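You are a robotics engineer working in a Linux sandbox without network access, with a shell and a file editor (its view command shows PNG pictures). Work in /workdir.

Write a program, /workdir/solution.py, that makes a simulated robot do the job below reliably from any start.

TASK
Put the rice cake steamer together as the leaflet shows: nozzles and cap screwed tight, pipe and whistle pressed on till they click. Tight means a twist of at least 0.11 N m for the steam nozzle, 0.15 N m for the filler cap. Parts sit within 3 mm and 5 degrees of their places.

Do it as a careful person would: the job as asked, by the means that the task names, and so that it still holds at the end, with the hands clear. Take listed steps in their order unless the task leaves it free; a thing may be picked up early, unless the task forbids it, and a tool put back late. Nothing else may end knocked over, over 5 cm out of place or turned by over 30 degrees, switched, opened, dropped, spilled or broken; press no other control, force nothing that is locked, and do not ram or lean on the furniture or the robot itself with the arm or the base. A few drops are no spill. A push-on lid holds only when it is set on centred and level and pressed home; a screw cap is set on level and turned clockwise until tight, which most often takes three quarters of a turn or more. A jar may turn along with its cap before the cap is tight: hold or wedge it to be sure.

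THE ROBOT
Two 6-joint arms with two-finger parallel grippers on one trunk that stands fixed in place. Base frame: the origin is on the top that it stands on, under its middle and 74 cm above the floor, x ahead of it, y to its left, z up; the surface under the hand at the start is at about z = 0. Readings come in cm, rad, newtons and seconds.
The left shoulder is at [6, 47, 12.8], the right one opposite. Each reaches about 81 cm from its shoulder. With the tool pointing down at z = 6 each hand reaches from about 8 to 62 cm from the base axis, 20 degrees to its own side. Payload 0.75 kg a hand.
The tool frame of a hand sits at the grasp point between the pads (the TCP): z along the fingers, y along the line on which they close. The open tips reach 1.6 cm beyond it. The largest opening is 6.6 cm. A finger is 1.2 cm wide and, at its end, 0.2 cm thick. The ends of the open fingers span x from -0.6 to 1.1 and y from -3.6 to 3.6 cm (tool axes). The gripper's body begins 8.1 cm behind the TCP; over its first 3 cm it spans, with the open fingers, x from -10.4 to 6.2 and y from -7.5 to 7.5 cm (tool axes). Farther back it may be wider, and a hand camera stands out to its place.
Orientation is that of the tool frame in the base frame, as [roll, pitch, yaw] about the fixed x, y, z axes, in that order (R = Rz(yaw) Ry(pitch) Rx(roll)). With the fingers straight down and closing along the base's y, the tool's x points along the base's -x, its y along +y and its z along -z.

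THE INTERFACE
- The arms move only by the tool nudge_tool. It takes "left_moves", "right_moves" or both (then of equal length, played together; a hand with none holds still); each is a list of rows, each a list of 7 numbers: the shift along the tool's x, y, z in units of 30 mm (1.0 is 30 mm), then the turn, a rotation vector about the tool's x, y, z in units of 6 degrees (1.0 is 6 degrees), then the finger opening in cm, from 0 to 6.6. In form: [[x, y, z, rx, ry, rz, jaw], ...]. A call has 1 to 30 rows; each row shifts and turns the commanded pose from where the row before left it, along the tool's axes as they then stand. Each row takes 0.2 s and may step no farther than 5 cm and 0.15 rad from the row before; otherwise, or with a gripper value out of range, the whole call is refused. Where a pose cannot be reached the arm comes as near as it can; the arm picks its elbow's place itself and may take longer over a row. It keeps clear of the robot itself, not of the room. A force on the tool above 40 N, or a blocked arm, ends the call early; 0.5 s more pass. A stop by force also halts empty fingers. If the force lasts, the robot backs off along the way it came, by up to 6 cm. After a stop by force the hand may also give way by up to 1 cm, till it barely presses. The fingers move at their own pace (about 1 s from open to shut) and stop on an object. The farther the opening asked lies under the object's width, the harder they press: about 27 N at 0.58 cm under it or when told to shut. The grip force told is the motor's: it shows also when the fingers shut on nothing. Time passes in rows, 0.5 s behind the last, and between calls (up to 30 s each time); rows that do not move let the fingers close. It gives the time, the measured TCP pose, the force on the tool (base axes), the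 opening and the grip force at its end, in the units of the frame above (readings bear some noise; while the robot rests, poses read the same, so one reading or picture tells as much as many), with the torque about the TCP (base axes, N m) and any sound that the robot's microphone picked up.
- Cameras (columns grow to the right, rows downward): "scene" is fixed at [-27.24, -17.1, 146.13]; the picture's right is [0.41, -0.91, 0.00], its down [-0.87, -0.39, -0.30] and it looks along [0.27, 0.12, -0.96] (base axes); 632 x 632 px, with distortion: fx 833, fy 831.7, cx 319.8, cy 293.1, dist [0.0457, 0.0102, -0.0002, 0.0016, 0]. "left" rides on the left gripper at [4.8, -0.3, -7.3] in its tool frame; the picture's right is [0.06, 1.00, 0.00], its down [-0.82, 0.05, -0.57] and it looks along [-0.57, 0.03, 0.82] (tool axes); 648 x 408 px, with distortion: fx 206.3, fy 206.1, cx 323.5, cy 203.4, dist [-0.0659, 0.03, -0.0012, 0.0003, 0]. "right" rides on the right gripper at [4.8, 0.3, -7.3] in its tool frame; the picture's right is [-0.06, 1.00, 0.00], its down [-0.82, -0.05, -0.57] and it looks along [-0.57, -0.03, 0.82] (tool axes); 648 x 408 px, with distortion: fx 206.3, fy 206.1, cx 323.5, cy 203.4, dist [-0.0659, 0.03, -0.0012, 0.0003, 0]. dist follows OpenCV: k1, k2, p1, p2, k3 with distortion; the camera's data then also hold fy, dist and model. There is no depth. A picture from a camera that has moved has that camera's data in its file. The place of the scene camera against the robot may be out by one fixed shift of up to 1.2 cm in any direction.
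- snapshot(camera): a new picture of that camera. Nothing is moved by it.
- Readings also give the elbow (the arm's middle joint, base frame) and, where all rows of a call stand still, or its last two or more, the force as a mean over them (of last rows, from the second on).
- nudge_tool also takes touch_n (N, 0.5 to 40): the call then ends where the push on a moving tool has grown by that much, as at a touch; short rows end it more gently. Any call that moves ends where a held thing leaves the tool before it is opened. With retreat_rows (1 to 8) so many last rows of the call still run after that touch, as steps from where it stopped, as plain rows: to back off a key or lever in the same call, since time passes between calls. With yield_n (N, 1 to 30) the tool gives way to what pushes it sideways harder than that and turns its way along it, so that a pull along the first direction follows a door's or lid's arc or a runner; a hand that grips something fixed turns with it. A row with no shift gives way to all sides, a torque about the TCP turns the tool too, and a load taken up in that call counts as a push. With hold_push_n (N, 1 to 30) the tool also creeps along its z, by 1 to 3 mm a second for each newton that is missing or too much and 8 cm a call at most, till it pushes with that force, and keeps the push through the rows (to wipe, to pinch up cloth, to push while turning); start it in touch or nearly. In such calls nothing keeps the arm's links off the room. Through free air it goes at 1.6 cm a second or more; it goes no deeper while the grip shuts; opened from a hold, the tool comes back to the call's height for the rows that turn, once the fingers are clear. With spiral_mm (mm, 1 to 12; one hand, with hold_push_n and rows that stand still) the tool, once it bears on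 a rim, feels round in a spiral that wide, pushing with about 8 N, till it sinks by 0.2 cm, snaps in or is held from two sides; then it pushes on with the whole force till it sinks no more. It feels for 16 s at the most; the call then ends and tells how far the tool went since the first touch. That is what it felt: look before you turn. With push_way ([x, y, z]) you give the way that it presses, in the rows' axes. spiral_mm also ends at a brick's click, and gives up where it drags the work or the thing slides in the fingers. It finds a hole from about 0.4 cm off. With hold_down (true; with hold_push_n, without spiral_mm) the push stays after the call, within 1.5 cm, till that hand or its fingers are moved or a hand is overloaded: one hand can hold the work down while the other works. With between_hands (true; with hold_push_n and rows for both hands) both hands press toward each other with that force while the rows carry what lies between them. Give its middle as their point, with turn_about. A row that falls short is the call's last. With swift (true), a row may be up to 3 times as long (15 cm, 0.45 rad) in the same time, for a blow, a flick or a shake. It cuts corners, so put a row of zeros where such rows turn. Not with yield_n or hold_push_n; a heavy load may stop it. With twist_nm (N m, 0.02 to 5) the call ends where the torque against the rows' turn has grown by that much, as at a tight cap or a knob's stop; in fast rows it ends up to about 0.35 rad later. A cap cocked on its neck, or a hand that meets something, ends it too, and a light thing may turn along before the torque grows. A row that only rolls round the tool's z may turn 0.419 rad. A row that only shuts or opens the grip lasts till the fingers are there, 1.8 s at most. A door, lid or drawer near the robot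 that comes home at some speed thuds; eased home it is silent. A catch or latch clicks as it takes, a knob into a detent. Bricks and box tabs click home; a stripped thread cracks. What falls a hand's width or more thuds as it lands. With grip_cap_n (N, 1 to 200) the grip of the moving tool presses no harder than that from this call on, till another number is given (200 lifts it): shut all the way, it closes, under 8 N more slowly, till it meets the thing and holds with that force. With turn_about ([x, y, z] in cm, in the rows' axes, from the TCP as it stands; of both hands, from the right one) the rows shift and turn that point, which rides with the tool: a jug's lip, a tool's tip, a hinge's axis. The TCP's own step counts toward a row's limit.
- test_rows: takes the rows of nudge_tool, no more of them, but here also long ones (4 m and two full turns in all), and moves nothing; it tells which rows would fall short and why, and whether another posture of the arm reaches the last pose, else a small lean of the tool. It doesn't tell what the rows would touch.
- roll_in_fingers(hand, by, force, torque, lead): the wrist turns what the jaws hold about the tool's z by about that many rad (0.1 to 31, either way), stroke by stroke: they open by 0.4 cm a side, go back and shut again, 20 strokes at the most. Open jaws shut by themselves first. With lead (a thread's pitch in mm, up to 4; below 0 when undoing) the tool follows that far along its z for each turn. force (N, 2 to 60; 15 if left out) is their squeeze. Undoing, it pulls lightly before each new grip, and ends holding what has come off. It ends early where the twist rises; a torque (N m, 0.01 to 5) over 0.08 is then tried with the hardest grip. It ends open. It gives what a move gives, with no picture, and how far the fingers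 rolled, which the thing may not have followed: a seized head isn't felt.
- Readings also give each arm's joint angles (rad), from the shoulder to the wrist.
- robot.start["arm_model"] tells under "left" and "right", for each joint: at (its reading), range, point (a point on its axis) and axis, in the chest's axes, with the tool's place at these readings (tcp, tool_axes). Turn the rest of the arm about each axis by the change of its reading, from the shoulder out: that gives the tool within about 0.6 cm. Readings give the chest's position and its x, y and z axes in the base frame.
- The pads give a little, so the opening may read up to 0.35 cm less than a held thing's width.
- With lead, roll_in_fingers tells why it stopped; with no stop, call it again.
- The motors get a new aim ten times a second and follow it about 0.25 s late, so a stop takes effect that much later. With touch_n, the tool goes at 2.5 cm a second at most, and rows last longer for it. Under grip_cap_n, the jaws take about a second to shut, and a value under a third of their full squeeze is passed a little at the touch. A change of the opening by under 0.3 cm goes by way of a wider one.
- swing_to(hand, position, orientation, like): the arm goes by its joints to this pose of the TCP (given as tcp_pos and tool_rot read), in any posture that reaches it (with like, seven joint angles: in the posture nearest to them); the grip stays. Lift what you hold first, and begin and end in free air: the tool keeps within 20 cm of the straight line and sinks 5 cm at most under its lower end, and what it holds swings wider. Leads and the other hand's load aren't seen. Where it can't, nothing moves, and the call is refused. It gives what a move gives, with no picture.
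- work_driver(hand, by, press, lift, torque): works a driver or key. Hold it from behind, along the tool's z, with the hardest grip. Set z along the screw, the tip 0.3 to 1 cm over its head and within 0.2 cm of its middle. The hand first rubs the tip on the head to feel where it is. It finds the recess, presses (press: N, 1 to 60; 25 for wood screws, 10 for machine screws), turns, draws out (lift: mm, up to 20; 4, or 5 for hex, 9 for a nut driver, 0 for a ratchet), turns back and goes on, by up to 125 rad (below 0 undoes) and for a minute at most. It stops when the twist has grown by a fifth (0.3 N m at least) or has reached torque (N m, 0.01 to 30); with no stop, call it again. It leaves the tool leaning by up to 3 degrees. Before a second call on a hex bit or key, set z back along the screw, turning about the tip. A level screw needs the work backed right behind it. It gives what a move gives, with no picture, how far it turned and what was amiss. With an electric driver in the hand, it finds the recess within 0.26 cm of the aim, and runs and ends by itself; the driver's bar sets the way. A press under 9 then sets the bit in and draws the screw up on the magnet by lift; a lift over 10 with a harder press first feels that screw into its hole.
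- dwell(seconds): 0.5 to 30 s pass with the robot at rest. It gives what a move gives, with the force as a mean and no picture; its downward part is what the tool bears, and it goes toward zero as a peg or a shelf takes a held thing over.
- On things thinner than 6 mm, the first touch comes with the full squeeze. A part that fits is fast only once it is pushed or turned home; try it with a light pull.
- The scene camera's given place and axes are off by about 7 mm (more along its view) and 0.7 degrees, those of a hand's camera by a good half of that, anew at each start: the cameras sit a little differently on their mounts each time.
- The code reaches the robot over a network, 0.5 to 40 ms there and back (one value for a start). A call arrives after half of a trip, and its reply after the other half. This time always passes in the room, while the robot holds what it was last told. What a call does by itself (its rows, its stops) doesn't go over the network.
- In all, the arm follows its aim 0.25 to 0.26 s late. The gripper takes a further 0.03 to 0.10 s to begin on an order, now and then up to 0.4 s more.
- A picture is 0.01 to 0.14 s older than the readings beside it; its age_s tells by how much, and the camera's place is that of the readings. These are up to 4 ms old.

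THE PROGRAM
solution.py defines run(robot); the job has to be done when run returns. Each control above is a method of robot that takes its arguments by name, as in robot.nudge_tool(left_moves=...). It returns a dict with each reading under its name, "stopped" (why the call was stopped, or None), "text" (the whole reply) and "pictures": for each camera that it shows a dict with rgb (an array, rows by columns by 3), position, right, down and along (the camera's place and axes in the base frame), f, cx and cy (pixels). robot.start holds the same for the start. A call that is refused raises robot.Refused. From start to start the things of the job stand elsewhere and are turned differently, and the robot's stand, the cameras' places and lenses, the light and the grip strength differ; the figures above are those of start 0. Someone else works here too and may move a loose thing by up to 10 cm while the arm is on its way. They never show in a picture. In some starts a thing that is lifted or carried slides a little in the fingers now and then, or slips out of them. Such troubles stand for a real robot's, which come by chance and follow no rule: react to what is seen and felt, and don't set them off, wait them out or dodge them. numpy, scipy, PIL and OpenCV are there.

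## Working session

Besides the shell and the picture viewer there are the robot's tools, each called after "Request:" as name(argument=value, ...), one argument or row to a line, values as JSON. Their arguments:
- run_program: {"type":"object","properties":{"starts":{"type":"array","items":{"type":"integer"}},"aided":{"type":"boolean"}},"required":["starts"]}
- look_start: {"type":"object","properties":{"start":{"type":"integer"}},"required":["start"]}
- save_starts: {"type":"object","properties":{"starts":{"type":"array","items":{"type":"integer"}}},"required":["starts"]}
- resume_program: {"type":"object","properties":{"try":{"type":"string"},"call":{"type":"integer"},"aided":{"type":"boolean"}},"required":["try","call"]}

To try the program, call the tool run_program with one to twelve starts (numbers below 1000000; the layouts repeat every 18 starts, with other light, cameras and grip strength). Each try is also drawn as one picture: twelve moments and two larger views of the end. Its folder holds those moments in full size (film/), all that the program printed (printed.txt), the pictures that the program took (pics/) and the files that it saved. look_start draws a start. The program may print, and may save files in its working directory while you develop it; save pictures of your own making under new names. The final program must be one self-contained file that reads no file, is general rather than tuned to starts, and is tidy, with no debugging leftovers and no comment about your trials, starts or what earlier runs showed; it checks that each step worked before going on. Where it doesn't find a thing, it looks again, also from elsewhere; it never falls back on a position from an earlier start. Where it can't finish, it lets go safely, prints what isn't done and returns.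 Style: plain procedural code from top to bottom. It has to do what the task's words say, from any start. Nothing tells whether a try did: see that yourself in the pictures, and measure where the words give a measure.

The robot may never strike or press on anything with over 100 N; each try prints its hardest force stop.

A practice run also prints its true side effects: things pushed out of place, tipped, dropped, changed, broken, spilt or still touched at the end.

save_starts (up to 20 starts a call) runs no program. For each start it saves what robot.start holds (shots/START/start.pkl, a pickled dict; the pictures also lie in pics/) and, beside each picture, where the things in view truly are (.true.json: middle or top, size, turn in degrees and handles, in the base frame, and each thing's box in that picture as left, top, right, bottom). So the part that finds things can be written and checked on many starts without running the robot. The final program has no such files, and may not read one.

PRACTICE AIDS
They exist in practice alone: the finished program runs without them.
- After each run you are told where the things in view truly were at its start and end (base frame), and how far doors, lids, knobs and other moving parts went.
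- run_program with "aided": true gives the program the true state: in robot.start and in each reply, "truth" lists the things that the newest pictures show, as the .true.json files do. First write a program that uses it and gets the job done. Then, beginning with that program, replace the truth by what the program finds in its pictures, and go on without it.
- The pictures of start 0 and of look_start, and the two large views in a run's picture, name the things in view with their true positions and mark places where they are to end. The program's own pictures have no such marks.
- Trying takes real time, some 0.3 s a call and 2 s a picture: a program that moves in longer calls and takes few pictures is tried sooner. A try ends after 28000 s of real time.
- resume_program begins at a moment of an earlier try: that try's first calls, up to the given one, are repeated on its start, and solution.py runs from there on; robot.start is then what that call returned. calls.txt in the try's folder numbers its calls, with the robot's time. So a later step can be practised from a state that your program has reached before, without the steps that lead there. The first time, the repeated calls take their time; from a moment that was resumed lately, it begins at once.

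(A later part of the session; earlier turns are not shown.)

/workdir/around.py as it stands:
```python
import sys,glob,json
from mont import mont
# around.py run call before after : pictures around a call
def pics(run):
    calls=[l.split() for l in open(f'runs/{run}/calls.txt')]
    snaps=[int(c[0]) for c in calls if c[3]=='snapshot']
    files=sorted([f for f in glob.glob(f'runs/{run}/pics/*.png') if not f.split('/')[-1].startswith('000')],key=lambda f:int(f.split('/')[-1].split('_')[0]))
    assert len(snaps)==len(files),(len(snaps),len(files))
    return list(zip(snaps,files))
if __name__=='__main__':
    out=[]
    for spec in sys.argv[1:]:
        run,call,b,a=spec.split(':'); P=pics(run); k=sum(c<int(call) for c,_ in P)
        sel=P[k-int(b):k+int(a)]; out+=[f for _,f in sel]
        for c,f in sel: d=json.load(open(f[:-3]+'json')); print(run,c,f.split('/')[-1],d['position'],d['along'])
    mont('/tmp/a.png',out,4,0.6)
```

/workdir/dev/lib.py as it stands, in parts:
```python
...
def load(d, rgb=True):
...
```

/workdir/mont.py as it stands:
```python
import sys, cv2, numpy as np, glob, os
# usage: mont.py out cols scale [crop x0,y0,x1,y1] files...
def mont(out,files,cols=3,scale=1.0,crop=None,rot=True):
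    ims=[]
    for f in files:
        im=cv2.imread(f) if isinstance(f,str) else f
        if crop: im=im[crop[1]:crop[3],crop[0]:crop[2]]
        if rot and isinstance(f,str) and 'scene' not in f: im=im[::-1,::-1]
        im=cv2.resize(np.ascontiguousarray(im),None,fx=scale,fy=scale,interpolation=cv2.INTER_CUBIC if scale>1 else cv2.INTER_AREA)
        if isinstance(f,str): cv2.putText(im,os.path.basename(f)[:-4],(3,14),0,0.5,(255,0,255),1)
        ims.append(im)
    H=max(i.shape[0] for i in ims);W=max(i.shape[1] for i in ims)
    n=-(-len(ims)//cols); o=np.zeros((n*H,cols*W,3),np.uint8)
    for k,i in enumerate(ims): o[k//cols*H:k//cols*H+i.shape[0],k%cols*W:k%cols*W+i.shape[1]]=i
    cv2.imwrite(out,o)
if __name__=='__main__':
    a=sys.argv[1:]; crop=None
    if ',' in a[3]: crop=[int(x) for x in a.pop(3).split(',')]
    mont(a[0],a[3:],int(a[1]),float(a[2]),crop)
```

```bash
cd /workdir && grep -n "does not show at its place" -B25 -A25 solution.py | head -120; wc -l runs/057_start137/calls.txt runs/057_start136/calls.txt; head -5 runs/057_start137/calls.txt; for d in runs/057_start*; do echo "== $d"; cat $d/printed.txt; done
```

```text
1463-    seat = step["at"] = step["seat"] + [0, 0, THREADS[kind][0] if kind in THREADS else 0]
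1464-    for _ in range(3):
1465-        if not arms[world["busy"]]["held"]:
1466-            fetch(kind, seat, step["vain"])
1467-        arm = arms[world["busy"]]
1468-        part = arm["held"]
1469-        if part["kind"] != kind:
1470-            raise Trouble("the %s is upside down" % kind)
1471-        for goal in [seat] + spare_spots(kind):
1472-            yaw = carry(arm, goal)
1473-            if yaw is not None:
1474-                break
1475-            step["vain"].append((arm["hand"], part["lean"]))
1476-        else:
1477-            raise Trouble("the hand has no room at the place of the %s" % kind)
1478-        lower(arm, goal, yaw)
1479-        let_go(arm)
1480-        if goal is seat:
1481-            step.update(turned=0, fast=clicked() if kind in CLICKING else kind not in THREADS)
1482-            placed = kind in CLICKING and step["fast"] or sits(step, [look(arm)])
1483-            forget(part)
1484-            if placed:
1485-                return world["fittings"].append(step)
1486-            break
1487-        part["foot"][2] = DECK
1488:    raise Trouble("the %s does not show at its place" % kind)
1489-
1490-
1491-def draw_back(kind):
1492-    """After a trouble: draws back, with the part only if the fingers really have it."""
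1493-    arm = arms[world["busy"]]
1494-    if arm["held"]:
1495-        arm["held"]["troubles"] += 1
1496-        set_jaw(arm, 0, GRIPS[kind][2])
1497-        if not grips(arm, kind):
1498-            forget(arm["held"])
1499-            arm["held"] = None
1500-    if not arm["held"]:
1501-        set_jaw(arm, min(6.6, max(arm["width"] + 0.6, opening_for(kind))))
1502-    for pose in (raised(tool_now(arm), up) for up in (5, 3, 1)):
1503-        if norm(reach_of(arm, pose)) < 59.5 and attainable(arm, pose):
1504-            move(arm, pose, pace=1)
1505-            return
1506-
1507-
1508-# ---------------------------------------------------------------- screwing
1509-
1510-STROKE, THREAD = 180, 1080  # degrees that the wrist turns at a time, and that a thread takes
1511-
1512-
1513-def stroke(arm, pose, fitting):
  849 runs/057_start137/calls.txt
  940 runs/057_start136/calls.txt
 1789 total
1 0.8 s swing_to
2 2.9 s nudge_tool
3 3.6 s swing_to
4 5.8 s nudge_tool
5 6.9 s nudge_tool
== runs/057_start135
Trouble: the left hand was stopped on its way (stopped in row 15 (left hand): the held thing left the tool; the commanded pose is now the measured one)
== runs/057_start136
Trouble: the ring does not show at its place
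Trouble: the right hand was stopped on its way (stopped in row 5 (right hand): the held thing left the tool; the commanded pose is now the measured one)
Trouble: the nozzle is not where it was
== runs/057_start137
Trouble: the cap is not where it was
Trouble: the mould did not go home
== runs/057_start138
== runs/057_start139
== runs/057_start140
== runs/057_start142
Trouble: the right hand was stopped on its way (stopped in row 9 (right hand): the held thing left the tool; the commanded pose is now the measured one)
== runs/057_start143
== runs/057_start144
== runs/057_start145
Trouble: the mould is not where it was
== runs/057_start146
== runs/057_start147
Trouble: the cap is not where it was
```

```bash
cd /workdir && python3 - <<'E'
import glob,json,cv2,numpy as np
from around import pics
from mont import mont
for run,lo,hi,name in (('057_start137',0.55,0.9,'b137'),('057_start136',0,0.14,'b136')):
    P=pics(run); n=len(P)
    print(run,n)
    for c,f in P[int(lo*n):int(hi*n)]:
        d=json.load(open(f[:-3]+'json'))
        print(c,f.split('/')[-1],np.round(d['position'],1).tolist(),end=' | ')
    print()
E
```

```text
057_start137 189
523 573_right.png [6.0, -30.4, 12.9] | 526 576_right.png [10.3, -11.9, 21.3] | 531 582_right.png [8.7, -13.4, 18.7] | 534 585_right.png [8.6, -13.4, 17.7] | 537 588_right.png [8.8, -13.4, 22.2] | 543 594_right.png [12.0, -15.2, 22.6] | 550 601_right.png [12.3, -5.7, 17.6] | 556 608_right.png [12.3, -5.7, 17.8] | 562 614_right.png [12.2, -5.7, 17.7] | 569 621_right.png [12.2, -5.8, 17.6] | 576 629_right.png [12.3, -5.7, 17.6] | 583 636_right.png [12.2, -5.7, 17.5] | 595 649_right.png [32.5, -36.0, 21.2] | 598 652_right.png [32.4, -35.9, 17.6] | 602 656_right.png [32.2, -36.0, 16.1] | 605 659_right.png [18.5, -11.1, 24.6] | 611 665_right.png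 [18.2, -12.2, 22.2] | 619 673_right.png [18.1, -36.4, 17.3] | 623 677_right.png [17.8, -36.6, 13.7] | 628 682_right.png [17.8, -36.7, 12.8] | 631 685_right.png [18.5, -11.5, 27.7] | 634 688_right.png [18.2, -12.1, 24.4] | 643 698_left.png [20.5, 32.9, 19.4] | 645 700_left.png [20.5, 33.0, 15.9] | 650 705_left.png [20.4, 33.2, 15.0] | 653 708_left.png [13.0, -2.9, 28.6] | 657 712_left.png [10.8, -3.2, 22.6] | 659 714_left.png [10.8, -3.2, 20.8] | 662 717_left.png [10.8, -3.2, 25.7] | 665 720_left.png [15.6, 35.6, 20.6] | 667 722_left.png [15.7, 35.7, 17.1] | 673 728_left.png [15.6, 35.9, 16.0] | 676 731_left.png [13.5, 0.5, 26.7] | 681 737_left.png [10.8, 1.9, 24.1] | 683 739_left.png [10.7, 1.9, 21.9] | 686 742_left.png [10.8, 2.0, 26.5] | 689 745_left.png [10.2, 35.9, 21.5] | 691 747_left.png [10.2, 35.9, 18.0] | 696 752_left.png [10.1, 35.9, 17.2] | 699 755_left.png [14.2, 4.1, 27.7] | 702 758_left.png [13.2, 4.3, 27.7] | 707 763_left.png [9.8, 5.2, 25.4] | 709 765_left.png [9.8, 5.1, 23.3] | 712 768_left.png [9.8, 5.1, 27.9] | 715 771_left.png [4.7, 37.8, 21.8] | 717 773_left.png [4.6, 37.8, 18.3] | 722 778_left.png [4.7, 37.8, 17.2] | 725 782_left.png [14.4, 10.8, 28.3] | 728 785_left.png [13.6, 10.6, 27.6] | 732 789_left.png [10.3, 11.0, 25.3] | 734 791_left.png [10.3, 10.9, 23.2] | 739 796_left.png [11.7, 9.5, 27.1] | 742 799_left.png [11.5, 9.7, 26.9] | 749 806_left.png [9.0, 11.6, 24.4] | 751 808_left.png [9.0, 11.6, 22.5] | 754 811_left.png [9.0, 11.8, 27.4] | 757 814_left.png [21.2, 28.0, 15.8] | 759 816_left.png [21.4, 28.0, 12.2] | 765 822_left.png [21.4, 28.0, 12.0] | 768 825_left.png [11.1, -3.2, 31.0] | 771 828_left.png [10.8, -3.2, 25.2] | 773 830_left.png [10.8, -3.3, 24.0] | 776 834_left.png [10.9, -3.2, 28.2] | 779 837_left.png [15.5, 28.9, 16.7] | 781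 839_left.png [15.6, 28.9, 13.2] | 786 844_left.png [15.6, 28.9, 13.2] | 789 847_left.png [9.3, -2.3, 29.4] | 
057_start136 208
7 008_left.png [19.4, 28.7, 29.3] | 9 011_left.png [15.3, 35.0, 22.3] | 11 013_left.png [19.6, 26.7, 28.2] | 13 015_left.png [9.8, 26.7, 27.1] | 15 018_left.png [10.5, 30.2, 25.3] | 17 020_left.png [16.8, 8.9, 29.4] | 19 022_left.png [14.8, 2.8, 26.3] | 21 025_left.png [15.5, 3.1, 26.1] | 23 027_left.png [12.3, 4.5, 26.2] | 25 030_left.png [22.1, 9.3, 25.2] | 27 032_left.png [14.9, 7.3, 23.4] | 30 036_right.png [19.3, -28.8, 29.5] | 32 039_right.png [15.3, -35.2, 22.3] | 34 041_right.png [19.8, -26.7, 28.2] | 36 043_right.png [9.7, -26.6, 27.1] | 38 046_right.png [10.5, -30.3, 25.2] | 40 048_right.png [16.8, -9.1, 29.2] | 42 050_right.png [14.6, -2.7, 26.3] | 44 053_right.png [15.4, -3.1, 26.0] | 46 055_right.png [12.5, -4.7, 26.0] | 48 058_right.png [22.2, -9.5, 25.3] | 50 060_right.png [14.8, -7.5, 23.8] | 54 065_left.png [19.7, 28.9, 29.1] | 57 069_left.png [15.7, 35.2, 22.3] | 60 072_left.png [20.2, 26.6, 28.1] | 63 075_left.png [10.2, 26.3, 27.1] | 66 079_left.png [10.9, 29.8, 25.2] | 72 087_right.png [10.9, -25.6, 14.3] | 74 089_right.png [10.8, -25.7, 10.8] | 
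```

```bash
cd /workdir && python3 around.py 057_start137:734:4:8 && cp /tmp/a.png /tmp/a137.png && python3 around.py 057_start136:74:1:15 && cp /tmp/a.png /tmp/a136.png
```

```text
057_start137 722 778_left.png [4.66, 37.84, 17.15] [0.0114, -0.6035, -0.7973]
057_start137 725 782_left.png [14.36, 10.83, 28.26] [0.2308, -0.5552, -0.799]
057_start137 728 785_left.png [13.56, 10.6, 27.57] [0.413, -0.3862, -0.8248]
057_start137 732 789_left.png [10.3, 10.97, 25.26] [0.4147, -0.386, -0.8241]
057_start137 734 791_left.png [10.3, 10.94, 23.24] [0.4154, -0.3775, -0.8276]
057_start137 739 796_left.png [11.74, 9.54, 27.06] [0.4823, -0.4458, -0.7541]
057_start137 742 799_left.png [11.46, 9.7, 26.89] [0.5071, -0.3826, -0.7724]
057_start137 749 806_left.png [9.03, 11.55, 24.39] [0.5096, -0.3776, -0.7731]
057_start137 751 808_left.png [9.01, 11.58, 22.49] [0.5066, -0.3761, -0.7758]
057_start137 754 811_left.png [8.96, 11.76, 27.41] [0.505, -0.3773, -0.7763]
057_start137 757 814_left.png [21.25, 28.03, 15.85] [0.6212, -0.6296, -0.4667]
057_start137 759 816_left.png [21.39, 28.01, 12.2] [0.6285, -0.6196, -0.4701]
057_start136 72 087_right.png [10.88, -25.55, 14.28] [-0.5492, -0.5435, -0.6348]
057_start136 74 089_right.png [10.75, -25.68, 10.78] [-0.5485, -0.5444, -0.6347]
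057_start136 80 096_right.png [10.65, -25.63, 11.6] [-0.5513, -0.5473, -0.6298]
057_start136 83 100_right.png [19.14, 4.49, 20.26] [0.2119, 0.7418, -0.6363]
057_start136 90 107_right.png [18.95, 2.44, 17.84] [0.2248, 0.7434, -0.6299]
057_start136 94 113_right.png [19.78, 2.3, 15.9] [0.1976, 0.7336, -0.6502]
057_start136 96 115_right.png [19.31, 2.37, 15.89] [0.2356, 0.7273, -0.6446]
057_start136 99 118_right.png [18.69, 2.51, 18.72] [0.2309, 0.7327, -0.6403]
057_start136 103 123_left.png [20.53, 17.98, 21.08] [0.0252, -0.8088, -0.5876]
057_start136 106 126_left.png [14.92, 15.56, 21.22] [0.5498, -0.6104, -0.5701]
057_start136 109 129_left.png [25.87, 15.01, 22.33] [-0.4326, -0.5397, -0.7222]
057_start136 112 133_left.png [14.91, 8.74, 22.14] [0.7186, 0.0289, -0.6947]
057_start136 115 136_left.png [16.49, 19.48, 18.63] [0.3486, -0.8995, -0.2632]
057_start136 118 139_left.png [31.3, 18.03, 21.01] [-0.6113, -0.5278, -0.5897]
057_start136 123 145_left.png [17.24, 8.49, 29.05] [0.0378, -0.5606, -0.8272]
057_start136 126 148_left.png [15.38, 2.65, 25.95] [0.137, -0.5528, -0.8219]
```

View /tmp/a137.png

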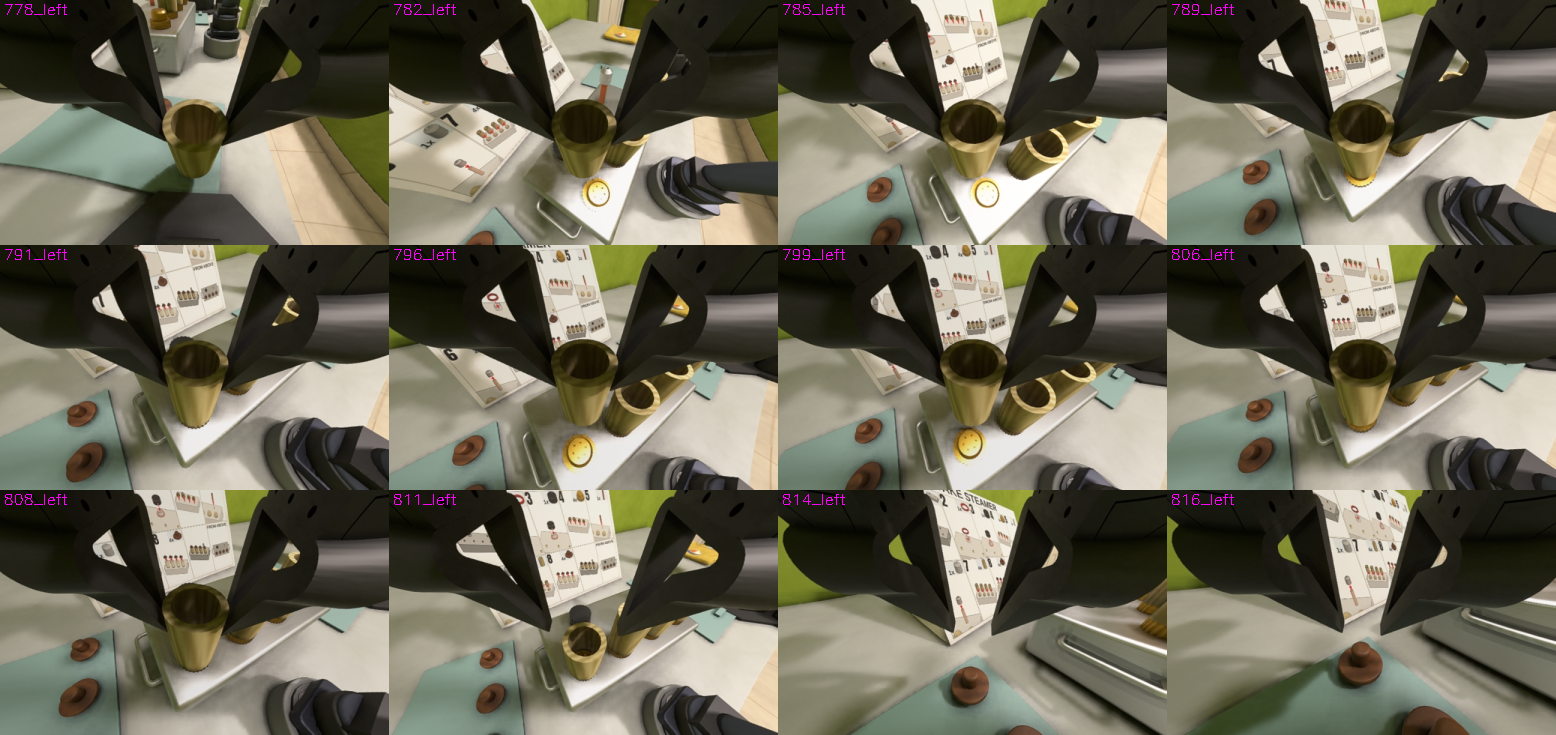

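View /tmp/a136.png

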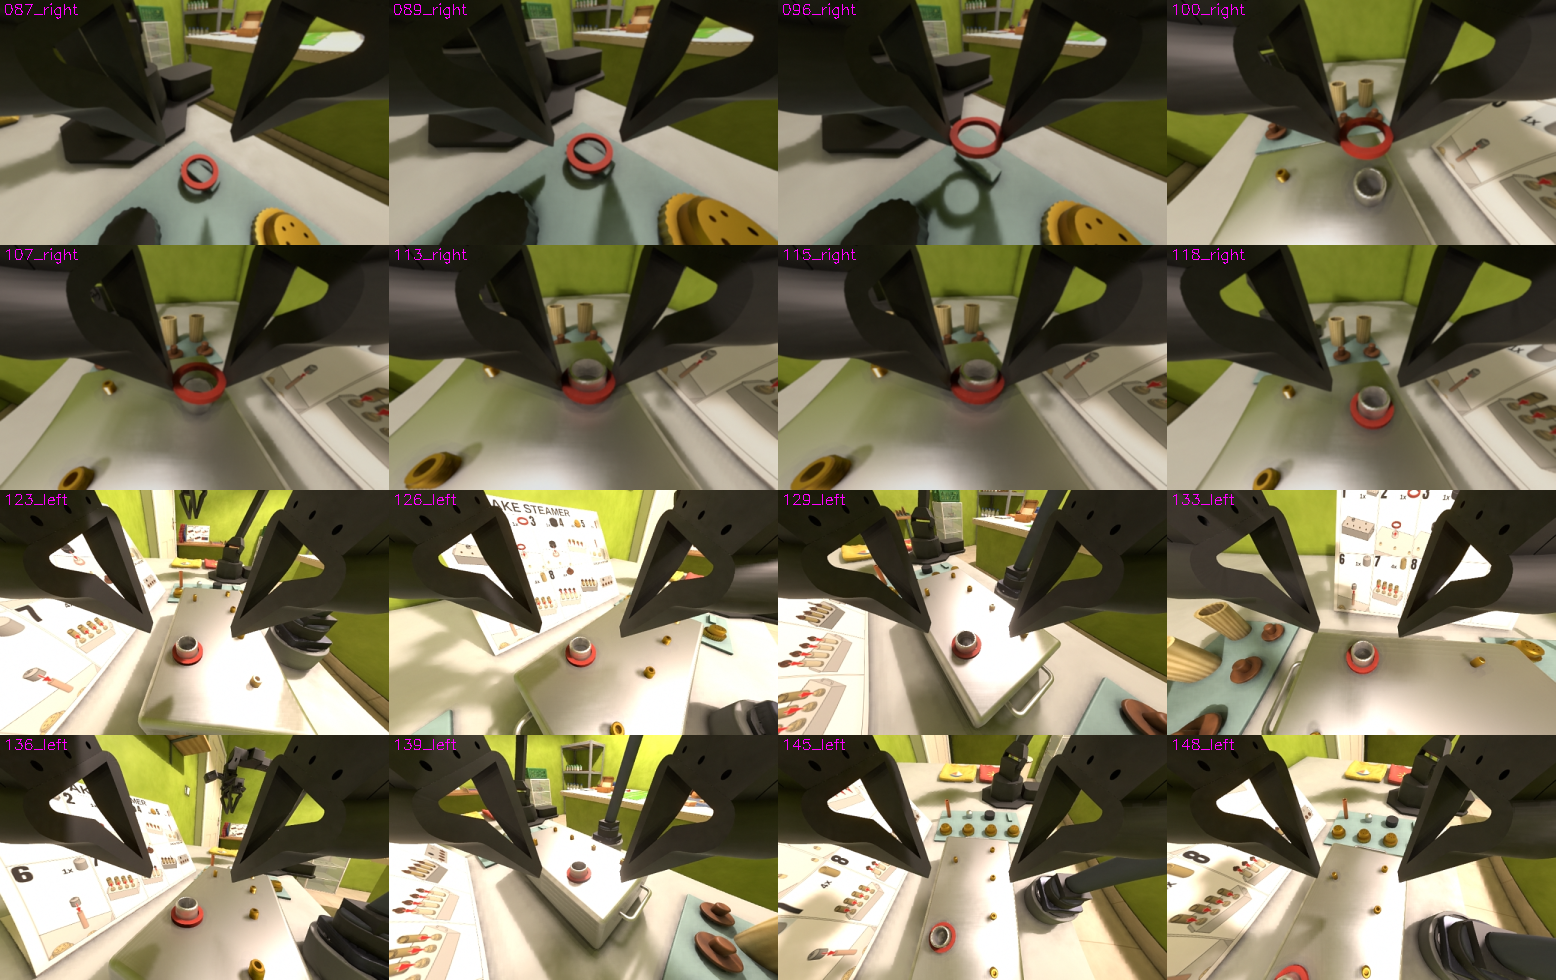

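```bash
cd /workdir && python3 -m py_compile solution.py && echo compiles; grep -nE "^(import|from) " solution.py; echo "-- file access / truth / debug:"; grep -nE "open\(|imwrite|imread|pickle|truth|np\.(load|save)|environ" solution.py; echo "-- prints:"; grep -n "print(" solution.py; for d in runs/057_start*; do cmp -s $d/solution.py solution.py || echo "differs: $d"; done
```

```text
compiles
8:import re
9:from collections import namedtuple
10:from itertools import chain, product
12:import cv2
13:import numpy as np
14:from scipy.ndimage import gaussian_filter, maximum_filter
15:from scipy.optimize import least_squares
16:from scipy.spatial.transform import Rotation
-- file access / truth / debug:
-- prints:
1636:            print("Trouble:", trouble)
1650:        print("The part could not be set down properly:", trouble)
1656:        print("The hand could not be withdrawn:", trouble)
1675:        print("Stopped: %s. Not done: %s." % (trouble, ", ".join(step["part"] for step in undone(steps)) or "nothing"))
```

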